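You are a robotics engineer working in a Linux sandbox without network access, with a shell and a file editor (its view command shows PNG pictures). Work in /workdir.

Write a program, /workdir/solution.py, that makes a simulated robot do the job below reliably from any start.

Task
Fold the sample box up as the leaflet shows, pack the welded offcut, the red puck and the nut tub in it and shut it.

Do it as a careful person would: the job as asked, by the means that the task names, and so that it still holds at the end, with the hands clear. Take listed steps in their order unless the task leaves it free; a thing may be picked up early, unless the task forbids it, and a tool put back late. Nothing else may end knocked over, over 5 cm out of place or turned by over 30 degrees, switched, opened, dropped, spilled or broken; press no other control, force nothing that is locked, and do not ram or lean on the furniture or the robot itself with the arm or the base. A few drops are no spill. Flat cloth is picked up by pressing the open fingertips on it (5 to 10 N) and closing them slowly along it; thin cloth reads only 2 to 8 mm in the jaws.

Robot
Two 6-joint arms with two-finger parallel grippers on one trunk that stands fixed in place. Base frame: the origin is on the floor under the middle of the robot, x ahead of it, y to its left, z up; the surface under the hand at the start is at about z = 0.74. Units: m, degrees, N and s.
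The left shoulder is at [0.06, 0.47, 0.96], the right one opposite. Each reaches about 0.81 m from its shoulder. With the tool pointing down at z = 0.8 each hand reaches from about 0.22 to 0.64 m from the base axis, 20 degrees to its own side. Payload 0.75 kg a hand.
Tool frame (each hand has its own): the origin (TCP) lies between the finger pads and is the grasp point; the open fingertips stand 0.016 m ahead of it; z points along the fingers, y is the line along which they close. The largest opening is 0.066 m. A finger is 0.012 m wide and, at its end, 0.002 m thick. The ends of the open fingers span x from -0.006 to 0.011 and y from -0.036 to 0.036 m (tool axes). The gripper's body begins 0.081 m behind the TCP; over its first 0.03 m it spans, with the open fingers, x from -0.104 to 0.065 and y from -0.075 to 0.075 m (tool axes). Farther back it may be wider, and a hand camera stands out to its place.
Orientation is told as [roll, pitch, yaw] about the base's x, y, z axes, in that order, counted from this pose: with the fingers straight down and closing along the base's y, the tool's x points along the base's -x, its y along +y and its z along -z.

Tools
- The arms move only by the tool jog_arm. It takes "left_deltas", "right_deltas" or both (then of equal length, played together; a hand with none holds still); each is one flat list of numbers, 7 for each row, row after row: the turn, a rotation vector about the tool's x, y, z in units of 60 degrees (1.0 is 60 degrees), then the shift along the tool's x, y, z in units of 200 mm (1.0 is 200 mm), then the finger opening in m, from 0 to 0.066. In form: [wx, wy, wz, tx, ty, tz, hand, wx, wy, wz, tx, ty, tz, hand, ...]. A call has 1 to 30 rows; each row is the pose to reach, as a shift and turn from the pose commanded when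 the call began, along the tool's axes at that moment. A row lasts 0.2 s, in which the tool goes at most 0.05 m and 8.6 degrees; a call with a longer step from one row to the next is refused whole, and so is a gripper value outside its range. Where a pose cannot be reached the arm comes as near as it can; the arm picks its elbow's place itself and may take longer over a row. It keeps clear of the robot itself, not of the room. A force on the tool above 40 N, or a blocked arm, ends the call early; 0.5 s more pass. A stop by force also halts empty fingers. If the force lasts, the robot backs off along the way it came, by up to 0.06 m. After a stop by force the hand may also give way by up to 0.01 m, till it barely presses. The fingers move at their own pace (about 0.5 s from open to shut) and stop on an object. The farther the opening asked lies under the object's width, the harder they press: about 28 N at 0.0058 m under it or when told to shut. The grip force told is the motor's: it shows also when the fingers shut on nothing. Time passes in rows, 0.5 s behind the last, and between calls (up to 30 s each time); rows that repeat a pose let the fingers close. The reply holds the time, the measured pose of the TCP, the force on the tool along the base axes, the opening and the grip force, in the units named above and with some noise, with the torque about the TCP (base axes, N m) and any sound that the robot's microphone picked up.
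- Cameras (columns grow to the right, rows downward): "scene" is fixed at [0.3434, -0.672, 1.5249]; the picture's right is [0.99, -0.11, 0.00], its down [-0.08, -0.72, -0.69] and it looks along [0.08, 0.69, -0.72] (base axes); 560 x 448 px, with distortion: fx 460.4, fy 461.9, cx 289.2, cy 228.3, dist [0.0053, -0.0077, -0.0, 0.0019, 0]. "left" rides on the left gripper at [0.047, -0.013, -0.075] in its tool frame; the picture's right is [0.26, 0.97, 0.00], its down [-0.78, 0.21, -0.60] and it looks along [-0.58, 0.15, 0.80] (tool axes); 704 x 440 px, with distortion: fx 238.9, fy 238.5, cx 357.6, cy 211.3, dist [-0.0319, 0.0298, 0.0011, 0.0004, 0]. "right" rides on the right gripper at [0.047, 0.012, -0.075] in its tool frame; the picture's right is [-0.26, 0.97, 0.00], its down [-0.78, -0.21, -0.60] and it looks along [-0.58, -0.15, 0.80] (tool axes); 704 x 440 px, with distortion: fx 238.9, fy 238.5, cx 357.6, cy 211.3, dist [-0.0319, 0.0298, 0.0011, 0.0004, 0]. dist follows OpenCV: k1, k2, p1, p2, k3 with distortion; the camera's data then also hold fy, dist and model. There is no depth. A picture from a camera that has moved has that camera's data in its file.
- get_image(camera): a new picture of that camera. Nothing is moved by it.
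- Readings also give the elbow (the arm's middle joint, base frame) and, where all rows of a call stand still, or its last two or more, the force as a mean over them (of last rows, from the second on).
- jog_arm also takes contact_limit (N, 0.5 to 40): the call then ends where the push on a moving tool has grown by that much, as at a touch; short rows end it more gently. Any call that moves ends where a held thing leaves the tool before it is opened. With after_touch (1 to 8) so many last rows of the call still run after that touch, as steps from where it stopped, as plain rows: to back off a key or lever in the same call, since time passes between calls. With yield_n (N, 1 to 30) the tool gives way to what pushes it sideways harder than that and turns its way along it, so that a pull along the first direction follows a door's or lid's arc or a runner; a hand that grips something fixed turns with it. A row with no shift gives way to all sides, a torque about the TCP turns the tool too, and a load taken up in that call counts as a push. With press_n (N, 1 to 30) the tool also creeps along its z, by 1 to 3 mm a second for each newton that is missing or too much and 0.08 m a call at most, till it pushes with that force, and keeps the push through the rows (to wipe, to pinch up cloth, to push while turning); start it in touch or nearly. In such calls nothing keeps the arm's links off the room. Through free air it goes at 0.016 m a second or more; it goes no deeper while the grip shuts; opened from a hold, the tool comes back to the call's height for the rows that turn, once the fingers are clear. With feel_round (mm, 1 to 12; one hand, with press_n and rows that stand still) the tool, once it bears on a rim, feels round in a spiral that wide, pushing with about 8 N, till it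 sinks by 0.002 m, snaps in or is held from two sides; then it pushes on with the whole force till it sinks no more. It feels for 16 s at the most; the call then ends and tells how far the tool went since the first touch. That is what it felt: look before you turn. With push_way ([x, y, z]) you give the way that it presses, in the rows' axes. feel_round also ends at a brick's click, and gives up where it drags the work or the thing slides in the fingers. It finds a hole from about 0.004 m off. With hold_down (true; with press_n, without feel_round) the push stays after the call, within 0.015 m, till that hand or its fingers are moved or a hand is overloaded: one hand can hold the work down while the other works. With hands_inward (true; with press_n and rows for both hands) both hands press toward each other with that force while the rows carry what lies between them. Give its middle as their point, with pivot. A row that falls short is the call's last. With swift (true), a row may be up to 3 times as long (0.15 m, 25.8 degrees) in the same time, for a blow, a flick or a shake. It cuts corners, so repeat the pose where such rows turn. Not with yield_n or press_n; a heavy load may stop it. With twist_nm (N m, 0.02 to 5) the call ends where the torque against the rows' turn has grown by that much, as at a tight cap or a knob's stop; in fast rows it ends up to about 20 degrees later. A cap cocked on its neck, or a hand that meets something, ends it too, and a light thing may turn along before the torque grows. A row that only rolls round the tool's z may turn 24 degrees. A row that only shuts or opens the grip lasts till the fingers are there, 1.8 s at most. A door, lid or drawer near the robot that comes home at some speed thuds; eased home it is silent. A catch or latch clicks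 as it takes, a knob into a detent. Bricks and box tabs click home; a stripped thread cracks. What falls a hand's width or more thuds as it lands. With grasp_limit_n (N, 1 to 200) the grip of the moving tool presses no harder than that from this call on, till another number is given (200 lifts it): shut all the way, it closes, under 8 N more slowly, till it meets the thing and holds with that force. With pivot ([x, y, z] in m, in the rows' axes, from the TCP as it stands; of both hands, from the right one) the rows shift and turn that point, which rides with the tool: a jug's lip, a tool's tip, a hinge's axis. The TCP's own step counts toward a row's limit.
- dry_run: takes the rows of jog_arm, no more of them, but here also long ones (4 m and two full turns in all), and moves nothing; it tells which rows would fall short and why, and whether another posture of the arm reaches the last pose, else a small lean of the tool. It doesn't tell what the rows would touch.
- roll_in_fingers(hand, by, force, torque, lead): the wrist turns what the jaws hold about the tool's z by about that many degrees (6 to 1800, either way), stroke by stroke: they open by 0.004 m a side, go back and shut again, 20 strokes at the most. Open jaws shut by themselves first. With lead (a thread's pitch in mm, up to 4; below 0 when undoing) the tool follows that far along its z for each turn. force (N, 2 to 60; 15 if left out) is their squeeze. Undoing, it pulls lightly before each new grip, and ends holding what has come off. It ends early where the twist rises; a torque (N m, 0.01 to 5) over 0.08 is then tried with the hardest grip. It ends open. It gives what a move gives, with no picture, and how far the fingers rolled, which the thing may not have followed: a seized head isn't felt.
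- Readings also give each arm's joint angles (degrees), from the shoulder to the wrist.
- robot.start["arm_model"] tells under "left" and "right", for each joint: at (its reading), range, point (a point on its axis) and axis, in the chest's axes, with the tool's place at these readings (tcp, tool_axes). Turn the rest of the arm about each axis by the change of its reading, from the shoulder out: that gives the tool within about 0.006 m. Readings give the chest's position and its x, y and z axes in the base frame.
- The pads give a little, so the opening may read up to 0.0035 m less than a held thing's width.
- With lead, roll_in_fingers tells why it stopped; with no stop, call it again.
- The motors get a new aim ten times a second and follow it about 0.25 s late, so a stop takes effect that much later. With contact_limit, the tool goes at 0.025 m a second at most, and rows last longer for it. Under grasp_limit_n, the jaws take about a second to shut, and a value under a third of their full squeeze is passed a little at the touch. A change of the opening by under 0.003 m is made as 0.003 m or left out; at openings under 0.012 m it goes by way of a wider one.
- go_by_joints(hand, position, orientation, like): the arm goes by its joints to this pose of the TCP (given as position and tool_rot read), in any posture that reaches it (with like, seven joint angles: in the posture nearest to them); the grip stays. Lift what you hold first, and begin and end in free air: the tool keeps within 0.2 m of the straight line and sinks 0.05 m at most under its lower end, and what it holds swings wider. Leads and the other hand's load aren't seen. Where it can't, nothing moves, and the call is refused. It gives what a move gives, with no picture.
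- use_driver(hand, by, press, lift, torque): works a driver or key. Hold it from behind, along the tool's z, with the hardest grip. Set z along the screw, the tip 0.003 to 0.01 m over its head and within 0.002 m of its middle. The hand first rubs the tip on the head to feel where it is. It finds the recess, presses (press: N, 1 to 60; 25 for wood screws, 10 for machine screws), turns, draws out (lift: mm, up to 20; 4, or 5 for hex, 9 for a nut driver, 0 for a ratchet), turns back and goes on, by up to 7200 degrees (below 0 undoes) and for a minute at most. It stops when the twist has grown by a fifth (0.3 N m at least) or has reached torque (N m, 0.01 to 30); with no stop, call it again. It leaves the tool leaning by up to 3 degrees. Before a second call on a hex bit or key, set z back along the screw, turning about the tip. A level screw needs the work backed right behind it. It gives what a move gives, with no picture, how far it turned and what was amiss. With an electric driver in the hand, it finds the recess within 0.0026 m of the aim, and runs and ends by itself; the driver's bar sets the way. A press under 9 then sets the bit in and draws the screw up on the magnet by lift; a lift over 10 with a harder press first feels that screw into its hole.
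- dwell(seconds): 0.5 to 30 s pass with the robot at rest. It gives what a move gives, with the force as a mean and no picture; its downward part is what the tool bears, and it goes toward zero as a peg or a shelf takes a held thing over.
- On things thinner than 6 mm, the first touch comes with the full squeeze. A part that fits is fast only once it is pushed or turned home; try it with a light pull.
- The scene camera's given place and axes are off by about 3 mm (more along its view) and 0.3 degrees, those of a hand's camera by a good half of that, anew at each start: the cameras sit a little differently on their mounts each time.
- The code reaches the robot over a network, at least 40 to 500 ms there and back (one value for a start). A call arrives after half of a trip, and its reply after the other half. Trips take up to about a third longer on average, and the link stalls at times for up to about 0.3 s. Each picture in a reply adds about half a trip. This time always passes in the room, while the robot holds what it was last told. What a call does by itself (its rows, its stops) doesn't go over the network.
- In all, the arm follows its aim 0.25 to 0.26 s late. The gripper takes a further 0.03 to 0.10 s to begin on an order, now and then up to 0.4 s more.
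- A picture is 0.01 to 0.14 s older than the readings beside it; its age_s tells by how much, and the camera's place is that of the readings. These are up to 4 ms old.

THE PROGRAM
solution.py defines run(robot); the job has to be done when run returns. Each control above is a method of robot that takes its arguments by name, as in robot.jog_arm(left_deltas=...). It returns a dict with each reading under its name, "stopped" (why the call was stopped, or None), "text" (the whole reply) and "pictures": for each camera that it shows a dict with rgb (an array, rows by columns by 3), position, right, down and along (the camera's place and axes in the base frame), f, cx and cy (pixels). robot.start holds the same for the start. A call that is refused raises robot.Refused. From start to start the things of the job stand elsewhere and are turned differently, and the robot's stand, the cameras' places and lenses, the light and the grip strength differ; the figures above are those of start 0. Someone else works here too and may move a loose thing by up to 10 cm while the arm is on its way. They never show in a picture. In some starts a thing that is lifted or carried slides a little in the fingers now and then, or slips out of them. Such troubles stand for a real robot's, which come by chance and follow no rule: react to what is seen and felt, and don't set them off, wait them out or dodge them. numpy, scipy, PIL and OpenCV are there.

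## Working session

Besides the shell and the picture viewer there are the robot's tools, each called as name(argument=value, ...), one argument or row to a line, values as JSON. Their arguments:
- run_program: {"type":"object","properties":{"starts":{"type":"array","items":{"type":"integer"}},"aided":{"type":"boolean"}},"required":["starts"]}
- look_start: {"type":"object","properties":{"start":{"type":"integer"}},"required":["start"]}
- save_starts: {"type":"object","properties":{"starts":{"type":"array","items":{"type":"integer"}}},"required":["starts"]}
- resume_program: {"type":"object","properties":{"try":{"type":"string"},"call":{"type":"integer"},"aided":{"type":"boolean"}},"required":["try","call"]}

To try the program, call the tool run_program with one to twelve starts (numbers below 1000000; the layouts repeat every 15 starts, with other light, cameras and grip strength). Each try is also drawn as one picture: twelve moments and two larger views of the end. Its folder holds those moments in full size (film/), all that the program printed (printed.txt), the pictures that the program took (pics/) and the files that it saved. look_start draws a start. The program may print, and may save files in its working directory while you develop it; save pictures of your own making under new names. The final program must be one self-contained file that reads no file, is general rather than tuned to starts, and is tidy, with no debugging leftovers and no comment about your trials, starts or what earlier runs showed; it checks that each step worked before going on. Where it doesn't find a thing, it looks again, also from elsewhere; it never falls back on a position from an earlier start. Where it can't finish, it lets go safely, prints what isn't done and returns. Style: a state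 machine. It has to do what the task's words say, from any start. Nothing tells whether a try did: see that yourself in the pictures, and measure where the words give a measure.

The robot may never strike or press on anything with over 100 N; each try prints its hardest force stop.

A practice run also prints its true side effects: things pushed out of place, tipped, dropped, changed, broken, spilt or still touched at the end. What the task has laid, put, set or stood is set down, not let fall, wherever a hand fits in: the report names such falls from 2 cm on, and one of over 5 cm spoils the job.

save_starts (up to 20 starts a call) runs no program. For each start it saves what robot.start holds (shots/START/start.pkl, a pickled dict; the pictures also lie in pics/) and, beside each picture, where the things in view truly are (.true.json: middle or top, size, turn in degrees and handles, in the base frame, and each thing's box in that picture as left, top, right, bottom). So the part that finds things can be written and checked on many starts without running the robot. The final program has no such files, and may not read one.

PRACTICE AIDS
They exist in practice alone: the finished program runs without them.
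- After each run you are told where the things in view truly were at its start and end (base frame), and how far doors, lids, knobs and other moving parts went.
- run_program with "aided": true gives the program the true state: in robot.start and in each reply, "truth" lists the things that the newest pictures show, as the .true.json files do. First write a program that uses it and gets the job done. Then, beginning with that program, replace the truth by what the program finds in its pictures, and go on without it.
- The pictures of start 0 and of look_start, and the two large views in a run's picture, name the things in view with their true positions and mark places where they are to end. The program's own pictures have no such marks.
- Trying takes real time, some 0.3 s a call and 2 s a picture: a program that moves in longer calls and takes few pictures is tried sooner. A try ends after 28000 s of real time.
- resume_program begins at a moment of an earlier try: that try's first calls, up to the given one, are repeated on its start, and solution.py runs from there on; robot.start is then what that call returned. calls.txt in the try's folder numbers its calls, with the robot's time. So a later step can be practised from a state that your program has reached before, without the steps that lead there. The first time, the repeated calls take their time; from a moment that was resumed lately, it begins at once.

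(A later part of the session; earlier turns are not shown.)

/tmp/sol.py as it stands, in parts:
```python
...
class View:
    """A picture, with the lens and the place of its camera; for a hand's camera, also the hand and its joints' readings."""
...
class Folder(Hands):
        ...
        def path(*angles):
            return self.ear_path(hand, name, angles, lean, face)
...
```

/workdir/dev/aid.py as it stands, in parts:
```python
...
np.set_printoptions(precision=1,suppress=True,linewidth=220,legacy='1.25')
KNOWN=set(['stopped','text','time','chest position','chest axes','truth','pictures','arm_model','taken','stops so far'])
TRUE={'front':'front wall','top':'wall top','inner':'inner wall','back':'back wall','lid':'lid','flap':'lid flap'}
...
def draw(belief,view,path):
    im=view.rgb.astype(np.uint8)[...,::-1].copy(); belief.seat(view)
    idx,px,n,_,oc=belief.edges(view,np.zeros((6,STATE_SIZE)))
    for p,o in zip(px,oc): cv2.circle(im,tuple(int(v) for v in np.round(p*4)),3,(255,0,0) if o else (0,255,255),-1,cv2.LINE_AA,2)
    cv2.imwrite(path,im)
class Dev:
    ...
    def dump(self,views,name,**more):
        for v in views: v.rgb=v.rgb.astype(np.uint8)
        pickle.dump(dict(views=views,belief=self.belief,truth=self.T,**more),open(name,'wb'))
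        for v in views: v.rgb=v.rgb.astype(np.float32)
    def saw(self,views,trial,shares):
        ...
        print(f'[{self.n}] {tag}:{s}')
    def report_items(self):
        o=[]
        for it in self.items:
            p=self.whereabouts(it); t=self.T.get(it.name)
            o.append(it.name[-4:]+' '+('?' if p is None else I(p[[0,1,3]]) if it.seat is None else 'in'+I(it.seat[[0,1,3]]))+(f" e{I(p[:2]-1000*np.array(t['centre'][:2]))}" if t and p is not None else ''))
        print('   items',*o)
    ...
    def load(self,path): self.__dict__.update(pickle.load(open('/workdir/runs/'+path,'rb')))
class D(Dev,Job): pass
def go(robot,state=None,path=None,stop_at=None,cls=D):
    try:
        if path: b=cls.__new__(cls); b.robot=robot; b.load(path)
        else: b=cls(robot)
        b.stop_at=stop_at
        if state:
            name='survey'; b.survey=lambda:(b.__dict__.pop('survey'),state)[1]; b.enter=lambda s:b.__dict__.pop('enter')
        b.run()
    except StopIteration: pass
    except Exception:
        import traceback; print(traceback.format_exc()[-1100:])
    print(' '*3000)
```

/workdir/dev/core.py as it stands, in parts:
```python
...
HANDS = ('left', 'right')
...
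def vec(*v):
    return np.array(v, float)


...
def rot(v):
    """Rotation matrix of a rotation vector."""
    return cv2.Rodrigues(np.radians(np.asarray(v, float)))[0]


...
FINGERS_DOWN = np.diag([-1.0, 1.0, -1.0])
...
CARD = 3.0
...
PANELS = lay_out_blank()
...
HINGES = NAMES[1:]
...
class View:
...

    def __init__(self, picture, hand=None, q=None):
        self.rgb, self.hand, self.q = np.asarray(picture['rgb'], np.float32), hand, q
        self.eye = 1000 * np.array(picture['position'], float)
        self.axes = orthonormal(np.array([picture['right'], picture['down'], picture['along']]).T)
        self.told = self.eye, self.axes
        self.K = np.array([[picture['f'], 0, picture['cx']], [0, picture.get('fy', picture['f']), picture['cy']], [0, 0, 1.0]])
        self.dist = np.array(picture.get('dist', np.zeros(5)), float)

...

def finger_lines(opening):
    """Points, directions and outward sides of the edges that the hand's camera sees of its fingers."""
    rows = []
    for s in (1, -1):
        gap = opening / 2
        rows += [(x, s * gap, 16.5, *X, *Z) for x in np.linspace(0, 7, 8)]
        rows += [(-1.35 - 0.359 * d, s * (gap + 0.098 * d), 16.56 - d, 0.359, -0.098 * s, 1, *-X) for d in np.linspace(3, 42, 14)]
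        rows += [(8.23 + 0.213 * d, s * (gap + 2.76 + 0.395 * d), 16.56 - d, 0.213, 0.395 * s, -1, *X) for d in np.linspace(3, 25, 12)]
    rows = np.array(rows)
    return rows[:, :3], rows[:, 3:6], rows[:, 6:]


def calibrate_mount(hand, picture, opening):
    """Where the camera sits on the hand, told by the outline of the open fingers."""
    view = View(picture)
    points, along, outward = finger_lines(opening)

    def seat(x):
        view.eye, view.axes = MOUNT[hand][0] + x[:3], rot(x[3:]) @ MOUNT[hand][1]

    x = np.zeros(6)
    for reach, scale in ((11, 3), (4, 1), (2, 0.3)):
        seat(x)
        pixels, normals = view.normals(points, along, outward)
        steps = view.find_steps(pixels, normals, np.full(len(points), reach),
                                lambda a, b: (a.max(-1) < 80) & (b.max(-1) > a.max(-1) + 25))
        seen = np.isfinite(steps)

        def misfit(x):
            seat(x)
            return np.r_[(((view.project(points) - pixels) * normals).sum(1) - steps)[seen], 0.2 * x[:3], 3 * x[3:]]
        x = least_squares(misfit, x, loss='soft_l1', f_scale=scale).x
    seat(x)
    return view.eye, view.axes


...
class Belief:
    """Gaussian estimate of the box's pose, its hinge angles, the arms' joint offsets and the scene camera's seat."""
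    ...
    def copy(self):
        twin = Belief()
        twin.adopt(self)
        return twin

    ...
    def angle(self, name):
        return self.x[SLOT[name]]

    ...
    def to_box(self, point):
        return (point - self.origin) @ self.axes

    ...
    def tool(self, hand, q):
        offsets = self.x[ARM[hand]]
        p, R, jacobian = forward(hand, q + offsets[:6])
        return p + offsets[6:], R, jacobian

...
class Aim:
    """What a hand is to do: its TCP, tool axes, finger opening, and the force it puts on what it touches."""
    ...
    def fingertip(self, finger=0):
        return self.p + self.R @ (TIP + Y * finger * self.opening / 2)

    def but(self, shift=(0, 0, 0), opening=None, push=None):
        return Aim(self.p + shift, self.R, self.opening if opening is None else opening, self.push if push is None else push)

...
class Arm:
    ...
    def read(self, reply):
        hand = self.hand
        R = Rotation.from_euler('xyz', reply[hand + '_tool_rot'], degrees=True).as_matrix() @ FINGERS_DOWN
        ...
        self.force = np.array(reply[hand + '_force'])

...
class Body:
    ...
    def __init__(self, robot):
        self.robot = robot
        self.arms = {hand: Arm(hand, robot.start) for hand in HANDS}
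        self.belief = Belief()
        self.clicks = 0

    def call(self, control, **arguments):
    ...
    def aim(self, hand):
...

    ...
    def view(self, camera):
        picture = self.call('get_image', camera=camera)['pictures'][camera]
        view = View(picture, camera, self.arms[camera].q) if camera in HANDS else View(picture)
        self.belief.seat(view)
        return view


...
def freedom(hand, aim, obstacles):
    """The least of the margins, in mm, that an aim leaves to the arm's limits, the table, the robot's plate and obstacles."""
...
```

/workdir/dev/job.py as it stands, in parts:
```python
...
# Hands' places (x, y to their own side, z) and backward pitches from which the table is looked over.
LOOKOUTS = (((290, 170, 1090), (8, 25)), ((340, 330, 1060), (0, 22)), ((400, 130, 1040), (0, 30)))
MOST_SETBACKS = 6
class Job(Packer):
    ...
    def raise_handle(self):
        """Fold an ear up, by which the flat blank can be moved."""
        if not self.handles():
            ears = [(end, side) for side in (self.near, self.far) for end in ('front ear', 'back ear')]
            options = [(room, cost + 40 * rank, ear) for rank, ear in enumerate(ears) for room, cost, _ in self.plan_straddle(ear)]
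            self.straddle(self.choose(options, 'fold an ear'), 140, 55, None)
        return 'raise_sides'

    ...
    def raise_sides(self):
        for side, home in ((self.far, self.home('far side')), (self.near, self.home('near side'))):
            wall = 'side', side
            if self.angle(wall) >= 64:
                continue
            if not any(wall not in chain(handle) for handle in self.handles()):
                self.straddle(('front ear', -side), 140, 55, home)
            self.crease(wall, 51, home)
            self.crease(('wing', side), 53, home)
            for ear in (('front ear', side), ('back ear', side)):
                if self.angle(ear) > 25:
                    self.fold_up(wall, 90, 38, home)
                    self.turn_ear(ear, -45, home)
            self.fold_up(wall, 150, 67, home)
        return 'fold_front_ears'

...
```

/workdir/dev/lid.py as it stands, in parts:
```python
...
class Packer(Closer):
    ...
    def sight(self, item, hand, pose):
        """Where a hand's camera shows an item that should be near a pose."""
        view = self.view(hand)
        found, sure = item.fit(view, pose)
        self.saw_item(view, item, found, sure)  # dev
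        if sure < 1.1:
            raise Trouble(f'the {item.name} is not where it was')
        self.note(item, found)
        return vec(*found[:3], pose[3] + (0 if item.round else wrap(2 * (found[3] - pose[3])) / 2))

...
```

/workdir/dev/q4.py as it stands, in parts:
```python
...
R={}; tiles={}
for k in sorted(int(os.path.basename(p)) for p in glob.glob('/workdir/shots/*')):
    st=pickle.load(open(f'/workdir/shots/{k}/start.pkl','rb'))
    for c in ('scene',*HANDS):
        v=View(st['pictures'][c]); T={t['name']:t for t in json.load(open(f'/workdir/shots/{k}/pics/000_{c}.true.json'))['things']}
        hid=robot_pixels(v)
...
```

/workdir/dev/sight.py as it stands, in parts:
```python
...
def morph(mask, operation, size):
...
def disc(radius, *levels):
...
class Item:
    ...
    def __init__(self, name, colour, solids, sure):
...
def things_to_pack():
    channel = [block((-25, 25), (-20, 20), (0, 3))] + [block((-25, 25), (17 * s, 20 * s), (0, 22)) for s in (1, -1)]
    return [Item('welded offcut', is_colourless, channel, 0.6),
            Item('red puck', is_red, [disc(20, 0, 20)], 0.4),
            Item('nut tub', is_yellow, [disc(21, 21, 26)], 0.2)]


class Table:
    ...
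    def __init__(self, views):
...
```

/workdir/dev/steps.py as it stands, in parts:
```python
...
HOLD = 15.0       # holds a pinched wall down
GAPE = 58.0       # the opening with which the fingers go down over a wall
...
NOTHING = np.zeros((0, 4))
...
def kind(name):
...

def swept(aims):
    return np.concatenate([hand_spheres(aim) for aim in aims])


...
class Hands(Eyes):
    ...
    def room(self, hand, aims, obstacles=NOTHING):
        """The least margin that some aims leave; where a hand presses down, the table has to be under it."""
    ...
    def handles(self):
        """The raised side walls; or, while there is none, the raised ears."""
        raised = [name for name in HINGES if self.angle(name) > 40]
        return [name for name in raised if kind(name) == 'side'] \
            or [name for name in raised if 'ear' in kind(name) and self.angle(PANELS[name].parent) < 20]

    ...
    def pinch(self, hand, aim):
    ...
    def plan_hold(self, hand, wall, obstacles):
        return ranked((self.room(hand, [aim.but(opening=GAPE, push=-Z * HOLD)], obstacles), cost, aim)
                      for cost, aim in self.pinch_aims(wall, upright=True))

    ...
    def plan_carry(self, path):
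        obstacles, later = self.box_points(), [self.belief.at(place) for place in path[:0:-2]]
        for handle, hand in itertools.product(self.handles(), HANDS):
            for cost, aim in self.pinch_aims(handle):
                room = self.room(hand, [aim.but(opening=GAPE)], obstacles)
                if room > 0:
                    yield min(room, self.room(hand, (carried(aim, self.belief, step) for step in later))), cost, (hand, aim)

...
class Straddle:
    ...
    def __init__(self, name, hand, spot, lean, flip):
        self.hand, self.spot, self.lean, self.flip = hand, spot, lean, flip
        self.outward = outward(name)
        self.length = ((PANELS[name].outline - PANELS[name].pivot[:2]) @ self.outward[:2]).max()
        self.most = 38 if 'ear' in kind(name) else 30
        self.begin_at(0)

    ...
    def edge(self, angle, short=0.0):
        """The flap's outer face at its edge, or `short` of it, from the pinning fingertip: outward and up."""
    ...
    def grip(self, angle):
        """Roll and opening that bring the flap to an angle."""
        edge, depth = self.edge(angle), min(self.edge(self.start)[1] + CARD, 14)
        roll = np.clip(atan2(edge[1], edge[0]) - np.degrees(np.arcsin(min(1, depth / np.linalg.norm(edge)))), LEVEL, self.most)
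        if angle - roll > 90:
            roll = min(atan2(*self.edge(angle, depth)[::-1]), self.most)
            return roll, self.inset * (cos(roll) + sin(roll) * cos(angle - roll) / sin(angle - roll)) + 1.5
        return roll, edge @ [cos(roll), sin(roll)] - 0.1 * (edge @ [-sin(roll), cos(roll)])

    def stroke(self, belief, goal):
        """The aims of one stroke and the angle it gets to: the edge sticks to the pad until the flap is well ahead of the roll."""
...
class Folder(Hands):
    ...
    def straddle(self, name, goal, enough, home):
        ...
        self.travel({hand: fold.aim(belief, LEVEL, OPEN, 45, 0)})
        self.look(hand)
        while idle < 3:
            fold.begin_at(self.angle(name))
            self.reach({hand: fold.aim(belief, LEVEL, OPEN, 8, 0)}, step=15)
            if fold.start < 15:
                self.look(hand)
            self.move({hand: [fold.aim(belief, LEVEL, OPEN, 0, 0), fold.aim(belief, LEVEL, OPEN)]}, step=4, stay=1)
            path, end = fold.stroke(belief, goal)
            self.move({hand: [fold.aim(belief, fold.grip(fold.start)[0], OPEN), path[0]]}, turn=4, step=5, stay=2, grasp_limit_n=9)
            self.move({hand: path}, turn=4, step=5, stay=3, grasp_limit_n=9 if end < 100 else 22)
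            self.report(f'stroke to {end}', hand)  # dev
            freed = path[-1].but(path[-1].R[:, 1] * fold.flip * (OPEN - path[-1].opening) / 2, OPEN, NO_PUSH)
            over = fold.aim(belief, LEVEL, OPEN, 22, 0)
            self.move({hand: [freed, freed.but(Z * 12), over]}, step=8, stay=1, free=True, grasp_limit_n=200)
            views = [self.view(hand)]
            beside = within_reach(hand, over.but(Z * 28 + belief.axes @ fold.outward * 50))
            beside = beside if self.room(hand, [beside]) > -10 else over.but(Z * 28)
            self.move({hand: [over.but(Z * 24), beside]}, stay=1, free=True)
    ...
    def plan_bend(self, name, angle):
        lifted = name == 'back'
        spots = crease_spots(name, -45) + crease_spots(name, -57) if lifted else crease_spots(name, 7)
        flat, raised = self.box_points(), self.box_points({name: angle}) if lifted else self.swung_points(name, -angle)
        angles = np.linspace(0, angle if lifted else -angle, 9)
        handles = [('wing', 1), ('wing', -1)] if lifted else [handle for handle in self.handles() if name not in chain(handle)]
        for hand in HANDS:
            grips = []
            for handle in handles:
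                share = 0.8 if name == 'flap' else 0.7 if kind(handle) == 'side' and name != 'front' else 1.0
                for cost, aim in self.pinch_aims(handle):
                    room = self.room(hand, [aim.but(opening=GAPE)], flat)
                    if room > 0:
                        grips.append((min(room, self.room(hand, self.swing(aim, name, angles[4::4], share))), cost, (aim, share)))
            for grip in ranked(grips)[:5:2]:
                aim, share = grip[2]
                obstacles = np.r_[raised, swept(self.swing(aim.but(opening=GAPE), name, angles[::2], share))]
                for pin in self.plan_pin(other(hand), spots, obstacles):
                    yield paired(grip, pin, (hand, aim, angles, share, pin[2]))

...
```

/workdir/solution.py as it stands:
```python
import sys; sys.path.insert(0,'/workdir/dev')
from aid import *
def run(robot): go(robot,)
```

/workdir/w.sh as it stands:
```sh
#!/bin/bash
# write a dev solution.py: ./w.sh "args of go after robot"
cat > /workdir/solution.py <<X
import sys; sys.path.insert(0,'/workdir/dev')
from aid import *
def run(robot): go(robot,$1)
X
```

View /workdir/v/m.png

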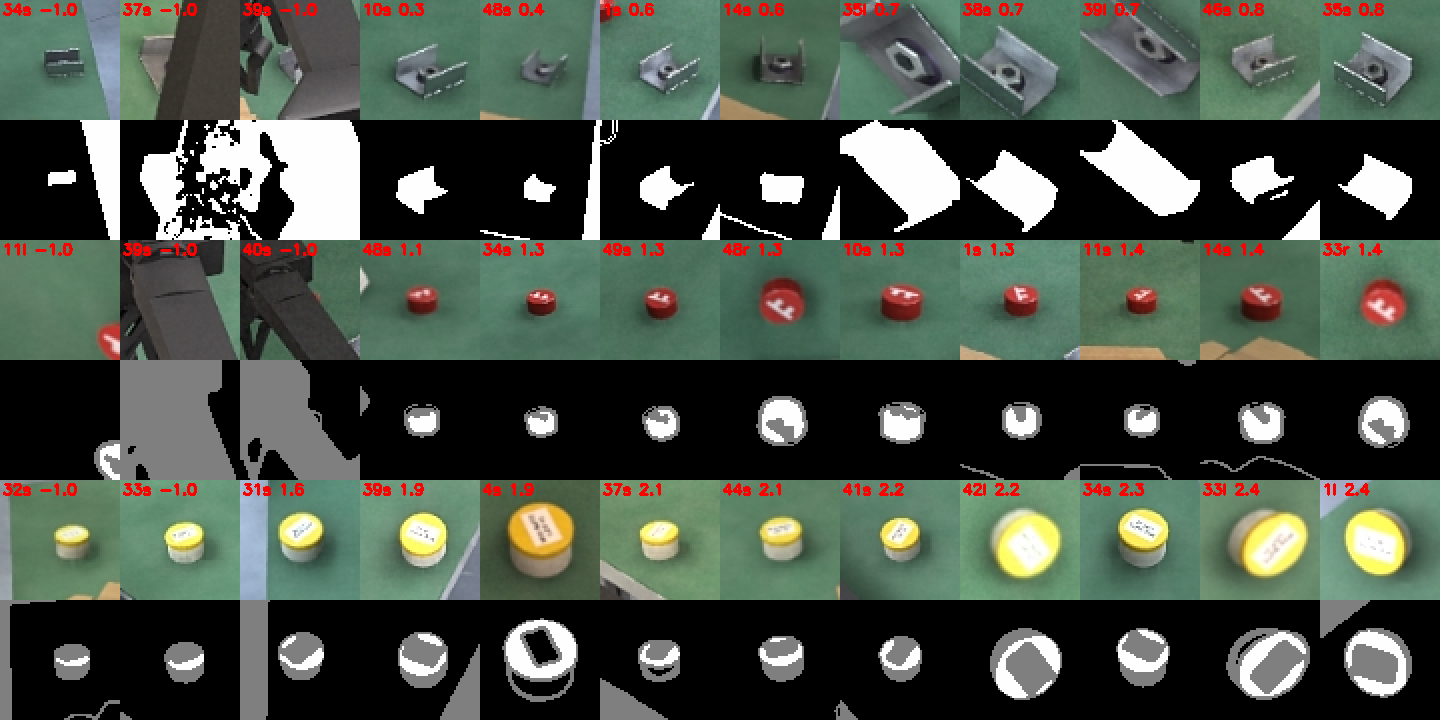

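```bash
cd /workdir/dev; cat > q5.py <<'X'
from aid import *
import json,glob
rows=[]
for k in sorted(int(os.path.basename(p)) for p in glob.glob('/workdir/shots/*')):
    st=pickle.load(open(f'/workdir/shots/{k}/start.pkl','rb'))
    for c in ('scene',*HANDS):
        v=View(st['pictures'][c]); a=cv2.blur(v.rgb,(5,5))
        g=a[(a[...,1]>1.08*a[...,0])&(a[...,1]>a[...,2])&(a[...,1]>40)]; cm=morph((a[...,0]>1.02*a[...,1])&(a[...,2]<.88*a[...,1])&(a[...,0]>90)&(a[...,0]<1.7*a[...,1]),cv2.MORPH_OPEN,9); cd=a[cm]
        f=a[330:420,40:120].reshape(-1,3) if c!='scene' else a[:1,:1,:].reshape(-1,3)*np.nan
        if len(cd)>2000: rows.append((k,'slr'.index(c[0]),len(g),*np.median(g,0),*np.median(cd,0),*np.median(f,0)))
r=np.array(rows); np.set_printoptions(precision=2)
P=lambda n,x:print(n,np.nanpercentile(x,[0,5,50,95,100]))
G,C,F=r[:,3:6],r[:,6:9],r[:,9:12]
print(len(r)); P('n',r[:,2]); P('G',G[:,1]); P('G g/r',G[:,1]/G[:,0]); P('G g/b',G[:,1]/G[:,2]); P('C r',C[:,0]); P('C r/g',C[:,0]/C[:,1]); P('C b/g',C[:,2]/C[:,1]); P('F max',F.max(1))
print('ref',np.median(G,0),np.median(C,0),np.nanmedian(F,0))
gain=np.median(G,0)/G; C=C*gain; F=F*gain
P('C r',C[:,0]); P('C r/g',C[:,0]/C[:,1]); P('C b/g',C[:,2]/C[:,1]); P('F max',F.max(1))
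X
python3 q5.py
```

```text
105
n [ 40323.   53609.4  79424.  109528.2 133562. ]
G [ 85.76 100.34 124.84 144.56 154.36]
G g/r [1.25 1.32 1.41 1.5  1.55]
G g/b [1.15 1.18 1.25 1.35 1.39]
C r [138.48 154.84 188.4  219.73 230.04]
C r/g [1.1  1.14 1.2  1.27 1.31]
C b/g [0.68 0.69 0.74 0.78 0.86]
F max [22.8  24.53 31.74 41.44 45.08]
ref [ 87.52 124.84  99.68] [188.4  157.28 116.8 ] [31.56 30.06 27.94]
C r [150.38 179.08 188.07 200.77 205.79]
C r/g [1.03 1.14 1.2  1.22 1.23]
C b/g [0.73 0.73 0.74 0.75 0.94]
F max [25.3  26.6  31.05 37.64 40.37]
```

```bash
cd /workdir/dev; python3 - <<'X'
s=open('core.py').read()
s=s.replace('''    def __init__(self, picture, hand=None, q=None):
        self.rgb, self.hand, self.q = np.asarray(picture['rgb'], np.float32), hand, q
''','''    def __init__(self, picture, gain=1, hand=None, q=None):
        self.rgb, self.hand, self.q = np.float32(gain) * picture['rgb'], hand, q
''')
s=s.replace('''def finger_lines(opening):''','''def white_balance(picture):
    """The gains for red, green and blue that give the table its usual colour in a camera's pictures."""
    c = cv2.blur(np.asarray(picture['rgb'], np.float32), (5, 5))
    table = c[(c[..., 1] > 1.08 * c[..., 0]) & (c[..., 1] > c[..., 2]) & (c[..., 1] > 40)]
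    return np.clip(vec(87.5, 125, 99.5) / np.median(table, 0), 0.7, 1.5) if len(table) > 10000 else np.ones(3)


def finger_lines(opening):''')
s=s.replace('''    view = View(picture)
    points, along, outward = finger_lines(opening)''','''    view = View(picture, white_balance(picture))
    points, along, outward = finger_lines(opening)''')
s=s.replace('''        self.belief = Belief()
        self.clicks = 0
''','''        self.gains = {camera: white_balance(picture) for camera, picture in robot.start['pictures'].items()}
        self.belief = Belief()
        self.clicks = 0
''')
s=s.replace('''        view = View(picture, camera, self.arms[camera].q) if camera in HANDS else View(picture)
''','''        view = View(picture, self.gains[camera], *((camera, self.arms[camera].q) if camera in HANDS else ()))
''')
open('core.py','w').write(s)
s=open('sight.py').read()
s=s.replace("channel, 0.6)","channel, 0.4)").replace("[disc(21, 21, 26)], 0.2)","[disc(21, 21, 26)], 0.25)")
open('sight.py','w').write(s)
s=open('lid.py').read()
s=s.replace("if sure < 1.1:","if sure < 1.3:")
open('lid.py','w').write(s)
s=open('job.py').read()
s=s.replace("(((290, 170, 1090), (8, 25)), ((340, 330, 1060), (0, 22)), ((400, 130, 1040), (0, 30)))","(((290, 170, 1090), (5, -18)), ((320, 300, 1060), (5, -18)), ((340, 115, 1010), (0, -22)))")
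open('job.py','w').write(s)
s=open('steps.py').read()
s=s.replace("self.most = 38 if 'ear' in kind(name) else 30","self.most, self.deepest = (38, 27) if 'ear' in kind(name) else (30, 14)")
s=s.replace("min(self.edge(self.start)[1] + CARD, 14)","min(self.edge(self.start)[1] + CARD, self.deepest)")
s=s.replace('''def swept(aims):''','''def descent(aim):
    """The open fingers on their way down to a pinch."""
    return [aim.but(Z * height, GAPE) for height in (0, 14, 28)]


def swept(aims):''')
s=s.replace("self.room(hand, [aim.but(opening=GAPE, push=-Z * HOLD)], obstacles)","self.room(hand, descent(aim.but(push=-Z * HOLD)), obstacles)")
s=s.replace("self.room(hand, [aim.but(opening=GAPE)], obstacles)","self.room(hand, descent(aim), obstacles)")
s=s.replace("self.room(hand, [aim.but(opening=GAPE)], flat)","self.room(hand, descent(aim), flat)")
s=s.replace("""        raised = [name for name in HINGES if self.angle(name) > 40]
        return [name for name in raised if kind(name) == 'side'] \\
            or [name for name in raised if 'ear' in kind(name) and self.angle(PANELS[name].parent) < 20]""",
"""        return [name for name in HINGES if kind(name) == 'side' and self.angle(name) > 45] \\
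            or [name for name in HINGES if 'ear' in kind(name) and self.angle(name) > 55 and self.angle(PANELS[name].parent) < 20]""")
s=s.replace("""            path, end = fold.stroke(belief, goal)
""","""            path, end = fold.stroke(belief, goal)
            self.mark(hand)  # dev
""")
open('steps.py','w').write(s)
s=open('job.py').read()
s=s.replace("140, 55, None","140, 60, None").replace("140, 55, home","140, 60, home")
open('job.py','w').write(s)
s=open('aid.py').read()
s=s.replace("    def report_items(self):","""    def mark(self,hand):
        M=self.__dict__.setdefault('marks',[]); M.append((hand,self.arms[hand].q.copy())); B=self.belief
        if getattr(self,'marking',0): print('   marks',*[np.round([B.to_box(Aim(*B.tool(h,q)[:2],66).fingertip(f))[2] for f in (1,-1)],1) for h,q in M[-3:]])
    def report_items(self):""")
s=s.replace("def go(robot,state=None,path=None,stop_at=None,cls=D):","def go(robot,state=None,path=None,stop_at=None,cls=D,**attrs):").replace("        b.stop_at=stop_at\n","        b.stop_at=stop_at; b.__dict__.update(attrs)\n")
s=s.replace("""        for v in views: v.rgb=v.rgb.astype(np.uint8)
        pickle.dump(dict(views=views,belief=self.belief,truth=self.T,**more),open(name,'wb'))
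        for v in views: v.rgb=v.rgb.astype(np.float32)""","""        keep=[v.rgb for v in views]
        for v in views: v.rgb=v.rgb.clip(0,255).astype(np.uint8)
        pickle.dump(dict(views=views,belief=self.belief,truth=self.T,**more),open(name,'wb'))
        for v,k in zip(views,keep): v.rgb=k""").replace("view.rgb.astype(np.uint8)","view.rgb.clip(0,255).astype(np.uint8)")
open('aid.py','w').write(s)
X
sed -i "s/v=View(st\['pictures'\]\[c\]); T=/v=View(st['pictures'][c],white_balance(st['pictures'][c])); T=/" q4.py; python3 q4.py; python3 - <<'X'
from job import *
for p,ps in LOOKOUTS:
    print([round(freedom('left',Aim(vec(*p),rot(Y*a)@FINGERS_DOWN,66),NOTHING)) for a in ps])
X
python3 mock.py 13; cd ..; ./w.sh "marking=1"
```

```text
welded offcut 57 [-1.   0.7  1.1  1.3  1.6  2.2] false []
red puck 59 [-1.   0.9  1.4  1.5  1.7  1.8] false [(1.5, 11, 'l', '[466 -305]'), (1.2, 41, 'l', '[461 -303]')]
nut tub 42 [-1.   1.1  1.8  2.1  2.2  2.4] false []
[36, 67]
[50, 88]
[62, 83]
== survey n=0 t=0 cpu=1
13 edge [285, 285] leaf 685 == clear_table n=3 t=10 cpu=1
  > move the red puck room 50: r 0 66.0 [405 -230 740 94] [380 -260 740 94]
== raise_handle n=13 t=28 cpu=1
  > fold an ear room 10: front ear -1
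  > fold the front ear room 10: l [-98 -56] -10 -1
== raise_sides n=35 t=92 cpu=1
  > move the box room 33: r [-102 -56 6][0 0 -10]
  > bend the side room 14: r [-102 -56 9][6 0 -8]  1.0 [91 35 4][1 -2 -10]
  > bend the wing room 17: r [-102 -56 9][6 0 -8]  1.0 [86 160 3][0 0 -10]
  > fold the side room 24: l [84 35] 25 1
  > move the box room 9: l [84 35 8][0 -5 -9]
  > move the box room 21: r [84 -35 8][0 5 -9]
  > bend the side room 25: r [84 -35 8][0 3 -9]  0.7 [-91 35 5][1 -4 -9]
  > bend the wing room 25: r [84 -35 8][0 3 -9]  0.7 [-86 160 4][2 -1 -10]
  > fold the side room 25: r [-84 -35] 18 1
  > turn the front ear room 30: r 0 [-84 35 9][0 -6 -8]
  > fold the side room 25: r [-84 -35] 18 1
== fold_front_ears n=162 t=452 cpu=5
  > turn the front ear room 19: r 0 [-84 35 9][0 -6 -8]
  > move the box room 31: r [-84 -35 6][0 0 -10]
  > turn the front ear room 24: r 30 [84 35 8][0 -5 -9]
== roll_front_wall n=197 t=538 cpu=5
  > move the box room 29: r [-84 -35 6][0 0 -10]
  > bend the front room 27: l [-84 35 10][0 -8 -6]  1.0 [0 -66 6][-2 5 -8]
  > move the box room 28: l [-84 35 6][0 0 -10]
  > roll the front wall room 24: r 1 -10 [84 35 8][0 -5 -9]
  > press the tabs in room 31: r [-20 -54 42][0 1 -10]
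== fold_back_ears n=261 t=685 cpu=8
  > move the box room 29: l [-84 35 6][0 0 -10]
  > turn the back ear room 13: r 30 [50 -22 6][-1 -5 -8]
  > move the box room 29: l [-84 35 6][0 0 -10]
  > turn the back ear room 14: l 18 [-50 -22 4][2 1 -10]
== fold_lid_flaps n=300 t=787 cpu=10
  > fold the wing room 25: l [-80 160] 0 1
  > move the box room 29: r [-84 -35 6][0 0 -10]
  > fold the wing room 35: l [80 160] 0 1
  > bend the flap room 30: r [-84 0 8][0 5 -9]  0.8 [0 211 4][0 -2 -10]
  > fold the flap room 13: l [0 204] 0 -1
== raise_back_wall n=364 t=972 cpu=12
  > move the box room 29: r [-84 -35 6][0 0 -10]
  > bend the back room 25: l [-79 175 8][0 -5 -9]  1.0 [40 2 5][2 3 -9]
  > move the box room 27: r [-84 -35 6][0 0 -10]
  > raise the back wall room 28: l 0 [2 -6 -8] [0 4 -9]
== pack n=398 t=1074 cpu=14
  > pack the box room 14: [45 -8 3 0] [-48 -7 3 0] [-6 21 3 0]
  > pack the welded offcut room 14: r -10 66.0 [452 -307 740 140] [449 -44 743 158]
  > pack the red puck room 19: r 0 66.0 [380 -260 740 128] [363 -9 743 158]
  > pack the nut tub room 26: l -20 66.0 [454 294 740 188] [412 2 743 158]
== shut n=430 t=1155 cpu=15
  > shut the lid room 28: l 0 [2 -6 -8] [0 4 -9]
== check n=451 t=1210 cpu=16
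The box is folded, packed and shut.
   t=1225 n=456 cpu=15
```

```bash
cd /workdir/dev; python3 - <<'X'
s=open('aid.py').read()
s=s.replace("def go(robot,state=None,path=None,stop_at=None,cls=D,**attrs):\n","def go(robot,state=None,path=None,stop_at=None,cls=D,most=6,**attrs):\n    import job; job.MOST_SETBACKS=most\n")
open('aid.py','w').write(s)
X
cd ..; ./w.sh "marking=1,most=1"
```

```text
(no output)
```

run_program(
  starts=[13,17,20],
  aided=true,
)

```text
start 13: the program ran to its end; ended at 775 s after 415 calls; force stops 0; side effects: none; picture: runs/068_start13/film.png
truly, at the start (base frame, m): sample box middle [0.418, -0.005, 0.741], turned -11.0 degrees; welded offcut middle [0.452, -0.307, 0.751], turned 140.0 degrees; sample box inside top [0.418, -0.003, 0.743], turned -11.0 degrees; red puck middle [0.405, -0.23, 0.75], turned -86.0 degrees; nut tub middle [0.454, 0.294, 0.753], turned -41.0 degrees; sample box left back ear middle [0.333, 0.091, 0.741], turned to 0.0 degrees (shut 90.0, open 0.0); sample box left lid wing middle [0.357, 0.163, 0.741], turned to 0.0 degrees (shut 90.0, open 0.0); sample box left side middle [0.317, 0.015, 0.741], turned to 0.0 degrees (shut 90.0, open 0.0); sample box back wall middle [0.433, 0.071, 0.741], turned to -0.0 degrees (shut 90.0, open 0.0); sample box inner wall middle [0.394, -0.124, 0.741], turned to 0.0 degrees (shut 90.0, open 0.0); sample box lid middle [0.447, 0.142, 0.741], turned to -0.0 degrees (shut 90.0, open 0.0); sample box wall top middle [0.398, -0.103, 0.741], turned to -0.0 degrees (shut 90.0, open 0.0); sample box front wall middle [0.402, -0.081, 0.741], turned to -0.0 degrees (shut 90.0, open 0.0); sample box lid flap middle [0.461, 0.209, 0.741], turned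 to 0.0 degrees (shut 90.0, open 0.0); sample box left front ear middle [0.302, -0.062, 0.741], turned to 0.0 degrees (shut 90.0, open 0.0); sample box right front ear middle [0.503, -0.102, 0.741], turned to -0.0 degrees (shut 90.0, open 0.0)
truly, at the end (base frame, m): sample box middle [0.415, 0.016, 0.742], turned 9.0 degrees; welded offcut middle [0.452, -0.307, 0.751], turned 140.0 degrees; sample box inside top [0.415, 0.017, 0.743], turned 9.0 degrees; red puck middle [0.377, -0.261, 0.75], turned -56.0 degrees; nut tub middle [0.454, 0.294, 0.753], turned -41.0 degrees; sample box lid flap middle [0.382, 0.232, 0.742], turned to 0.0 degrees (shut 90.0, open 0.0); sample box left lid wing middle [0.3, 0.153, 0.744], turned to 9.3 degrees (shut 90.0, open 0.0); sample box lid middle [0.393, 0.164, 0.742], turned to -0.0 degrees (shut 90.0, open 0.0); sample box right lid wing middle [0.484, 0.181, 0.743], turned to 8.0 degrees (shut 90.0, open 0.0); sample box left back ear middle [0.315, 0.079, 0.759], turned to -0.2 degrees (shut 90.0, open 0.0); sample box back wall middle [0.403, 0.093, 0.742], turned to 0.0 degrees (shut 90.0, open 0.0); sample box wall top middle [0.427, -0.065, 0.774], turned to 49.9 degrees (shut 90.0, open 0.0); sample box left front ear middle [0.357, -0.054, 0.766], turned to 77.8 degrees (shut 90.0, open 0.0); sample box right back ear middle [0.493, 0.105, 0.759], turned to -1.0 degrees (shut 90.0, open 0.0); sample box inner wall middle [0.424, -0.047, 0.784], turned to 56.0 degrees (shut 90.0, open 0.0); sample box front wall middle [0.425, -0.054, 0.756], turned to 51.7 degrees (shut 90.0, open 0.0)
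truly, parts that move: sample box left back ear turns from 90 (shut) to 0 (open) degrees: 0 at the start, -15.5 to 0.8 on the way, -0.2 at the end; sample box left lid wing turns from 90 (shut) to 0 (open) degrees: 0 at the start, 0 to 48.6 on the way, 9.3 at the end; sample box left side turns from 90 (shut) to 0 (open) degrees: 0 at the start, -0.4 to 141.8 on the way, 73 at the end; sample box back wall turns from 90 (shut) to 0 (open) degrees: -0 at the start, -4.9 to 13.3 on the way, 0 at the end; sample box inner wall turns from 90 (shut) to 0 (open) degrees: 0 at the start, -0.7 to 110.3 on the way, 56 at the end; sample box lid turns from 90 (shut) to 0 (open) degrees: -0 at the start, -0.2 to 5.4 on the way, -0 at the end; sample box wall top turns from 90 (shut) to 0 (open) degrees: -0 at the start, -0.8 to 95.8 on the way, 49.9 at the end; sample box front wall turns from 90 (shut) to 0 (open) degrees: -0 at the start, -0 to 92 on the way, 51.7 at the end

start 17: the program ran to its end; ended at 475 s after 261 calls; force stops 0; side effects: none; picture: runs/068_start17/film.png
truly, at the start (base frame, m): sample box middle [0.377, 0.057, 0.741], turned 161.0 degrees; welded offcut middle [0.304, -0.361, 0.751], turned 99.0 degrees; sample box inside top [0.377, 0.055, 0.743], turned 161.0 degrees; red puck middle [0.383, -0.244, 0.75], turned 92.0 degrees; nut tub middle [0.313, 0.297, 0.753], turned 27.0 degrees; sample box right front ear middle [0.307, 0.165, 0.741], turned to -0.0 degrees (shut 90.0, open 0.0); sample box lid flap middle [0.306, -0.149, 0.741], turned to 0.0 degrees (shut 90.0, open 0.0); sample box right side middle [0.28, 0.091, 0.741], turned to 0.0 degrees (shut 90.0, open 0.0); sample box left lid wing middle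 [0.415, -0.118, 0.741], turned to 0.0 degrees (shut 90.0, open 0.0); sample box front wall middle [0.403, 0.13, 0.741], turned to -0.0 degrees (shut 90.0, open 0.0); sample box wall top middle [0.41, 0.151, 0.741], turned to -0.0 degrees (shut 90.0, open 0.0); sample box inner wall middle [0.417, 0.171, 0.741], turned to 0.0 degrees (shut 90.0, open 0.0); sample box lid middle [0.328, -0.085, 0.741], turned to -0.0 degrees (shut 90.0, open 0.0); sample box right back ear middle [0.256, 0.018, 0.741], turned to 0.0 degrees (shut 90.0, open 0.0); sample box back wall middle [0.352, -0.017, 0.741], turned to -0.0 degrees (shut 90.0, open 0.0); sample box left back ear middle [0.449, -0.049, 0.741], turned to 0.0 degrees (shut 90.0, open 0.0)
truly, at the end (base frame, m): sample box middle [0.431, 0.033, 0.742], turned -170.0 degrees; welded offcut middle [0.304, -0.361, 0.751], turned 99.0 degrees; sample box inside top [0.431, 0.031, 0.743], turned -170.0 degrees; red puck middle [0.38, -0.294, 0.75], turned 91.0 degrees; nut tub middle [0.313, 0.297, 0.753], turned 27.0 degrees; sample box right lid wing middle [0.365, -0.134, 0.744], turned to 11.6 degrees (shut 90.0, open 0.0); sample box lid flap middle [0.468, -0.183, 0.742], turned to 0.1 degrees (shut 90.0, open 0.0); sample box inner wall middle [0.41, 0.152, 0.742], turned to -0.0 degrees (shut 90.0, open 0.0); sample box wall top middle [0.414, 0.131, 0.742], turned to -0.0 degrees (shut 90.0, open 0.0); sample box right front ear middle [0.329, 0.078, 0.769], turned to 74.8 degrees (shut 90.0, open 0.0); sample box front wall middle [0.417, 0.109, 0.742], turned to 0.4 degrees (shut 90.0, open 0.0); sample box lid middle [0.456, -0.115, 0.742], turned to -0.2 degrees (shut 90.0, open 0.0); sample box right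 back ear middle [0.344, -0.06, 0.749], turned to 1.0 degrees (shut 90.0, open 0.0); sample box left front ear middle [0.506, 0.125, 0.759], turned to -1.0 degrees (shut 90.0, open 0.0); sample box back wall middle [0.444, -0.044, 0.742], turned to 0.1 degrees (shut 90.0, open 0.0); sample box left lid wing middle [0.548, -0.102, 0.743], turned to 7.6 degrees (shut 90.0, open 0.0)
truly, parts that move: sample box right front ear turns from 90 (shut) to 0 (open) degrees: -0 at the start, -0 to 147 on the way, 74.8 at the end; sample box lid flap turns from 90 (shut) to 0 (open) degrees: 0 at the start, 0 to 0.1 on the way, 0.1 at the end; sample box right side turns from 90 (shut) to 0 (open) degrees: 0 at the start, -0.8 to 87.1 on the way, 22.6 at the end; sample box left lid wing turns from 90 (shut) to 0 (open) degrees: 0 at the start, 0 to 38.7 on the way, 7.6 at the end; sample box front wall turns from 90 (shut) to 0 (open) degrees: -0 at the start, -0.1 to 0.7 on the way, 0.4 at the end; sample box wall top turns from 90 (shut) to 0 (open) degrees: -0 at the start, -0 to -0 on the way, -0 at the end; sample box inner wall turns from 90 (shut) to 0 (open) degrees: 0 at the start, 0 to 0 on the way, -0 at the end; sample box lid turns from 90 (shut) to 0 (open) degrees: -0 at the start, -0.3 to 6.4 on the way, -0.2 at the end

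start 20: the program ran to its end; ended at 212 s after 109 calls; force stops 2, the hardest at 40 N; side effects: none; picture: runs/068_start20/film.png
truly, at the start (base frame, m): sample box middle [0.44, 0.095, 0.741], turned -36.0 degrees; welded offcut middle [0.389, -0.218, 0.751], turned -52.0 degrees; sample box inside top [0.441, 0.096, 0.743], turned -36.0 degrees; red puck middle [0.356, -0.322, 0.75], turned -164.0 degrees; nut tub middle [0.381, 0.308, 0.753], turned 149.0 degrees; sample box left side middle [0.357, 0.155, 0.741], turned to 0.0 degrees (shut 90.0, open 0.0); sample box left back ear middle [0.402, 0.217, 0.741], turned to 0.0 degrees (shut 90.0, open 0.0); sample box left front ear middle [0.311, 0.092, 0.741], turned to 0.0 degrees (shut 90.0, open 0.0); sample box back wall middle [0.486, 0.158, 0.741], turned to -0.0 degrees (shut 90.0, open 0.0); sample box front wall middle [0.394, 0.032, 0.741], turned to -0.0 degrees (shut 90.0, open 0.0); sample box wall top middle [0.381, 0.014, 0.741], turned to -0.0 degrees (shut 90.0, open 0.0); sample box inner wall middle [0.369, -0.003, 0.741], turned to 0.0 degrees (shut 90.0, open 0.0); sample box left lid wing middle [0.455, 0.273, 0.741], turned to 0.0 degrees (shut 90.0, open 0.0); sample box lid middle [0.528, 0.217, 0.741], turned to -0.0 degrees (shut 90.0, open 0.0); sample box right side middle [0.523, 0.035, 0.741], turned to 0.0 degrees (shut 90.0, open 0.0); sample box right back ear middle [0.568, 0.097, 0.741], turned to 0.0 degrees (shut 90.0, open 0.0)
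truly, at the end (base frame, m): sample box middle [0.441, 0.097, 0.742], turned -36.0 degrees; welded offcut middle [0.419, -0.258, 0.751], turned -51.0 degrees; sample box inside top [0.442, 0.098, 0.743], turned -36.0 degrees; red puck middle [0.356, -0.322, 0.75], turned -164.0 degrees; nut tub middle [0.381, 0.308, 0.753], turned 149.0 degrees; sample box left back ear middle [0.404, 0.219, 0.742], turned to 0.0 degrees (shut 90.0, open 0.0); sample box left lid wing middle [0.456, 0.275, 0.742], turned to 0.0 degrees (shut 90.0, open 0.0); sample box left side middle [0.358, 0.157, 0.742], turned to -0.0 degrees (shut 90.0, open 0.0); sample box left front ear middle [0.32, 0.105, 0.762], turned to 66.3 degrees (shut 90.0, open 0.0); sample box lid middle [0.53, 0.218, 0.741], turned to 0.0 degrees (shut 90.0, open 0.0); sample box back wall middle [0.487, 0.159, 0.742], turned to -0.0 degrees (shut 90.0, open 0.0); sample box lid flap middle [0.57, 0.273, 0.742], turned to 0.0 degrees (shut 90.0, open 0.0); sample box front wall middle [0.395, 0.034, 0.742], turned to 0.0 degrees (shut 90.0, open 0.0); sample box wall top middle [0.382, 0.016, 0.742], turned to -0.0 degrees (shut 90.0, open 0.0); sample box right lid wing middle [0.606, 0.165, 0.741], turned to 0.0 degrees (shut 90.0, open 0.0); sample box inner wall middle [0.369, -0.001, 0.742], turned to -0.0 degrees (shut 90.0, open 0.0)
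truly, parts that move: sample box left side turns from 90 (shut) to 0 (open) degrees: 0 at the start, -0.1 to 0 on the way, -0 at the end; sample box left back ear turns from 90 (shut) to 0 (open) degrees: 0 at the start, 0 to 0 on the way, 0 at the end; sample box left front ear turns from 90 (shut) to 0 (open) degrees: 0 at the start, 0 to 140.9 on the way, 66.3 at the end; sample box back wall turns from 90 (shut) to 0 (open) degrees: -0 at the start, -0 to -0 on the way, -0 at the end; sample box front wall turns from 90 (shut) to 0 (open) degrees: -0 at the start, -0 to -0 on the way, 0 at the end; sample box wall top turns from 90 (shut) to 0 (open) degrees: -0 at the start, -0 to -0 on the way, -0 at the end; sample box inner wall turns from 90 (shut) to 0 (open) degrees: 0 at the start, 0 to 0 on the way, -0 at the end; sample box left lid wing turns from 90 (shut) to 0 (open) degrees: 0 at the start, 0 to 0 on the way, 0 at the end
```

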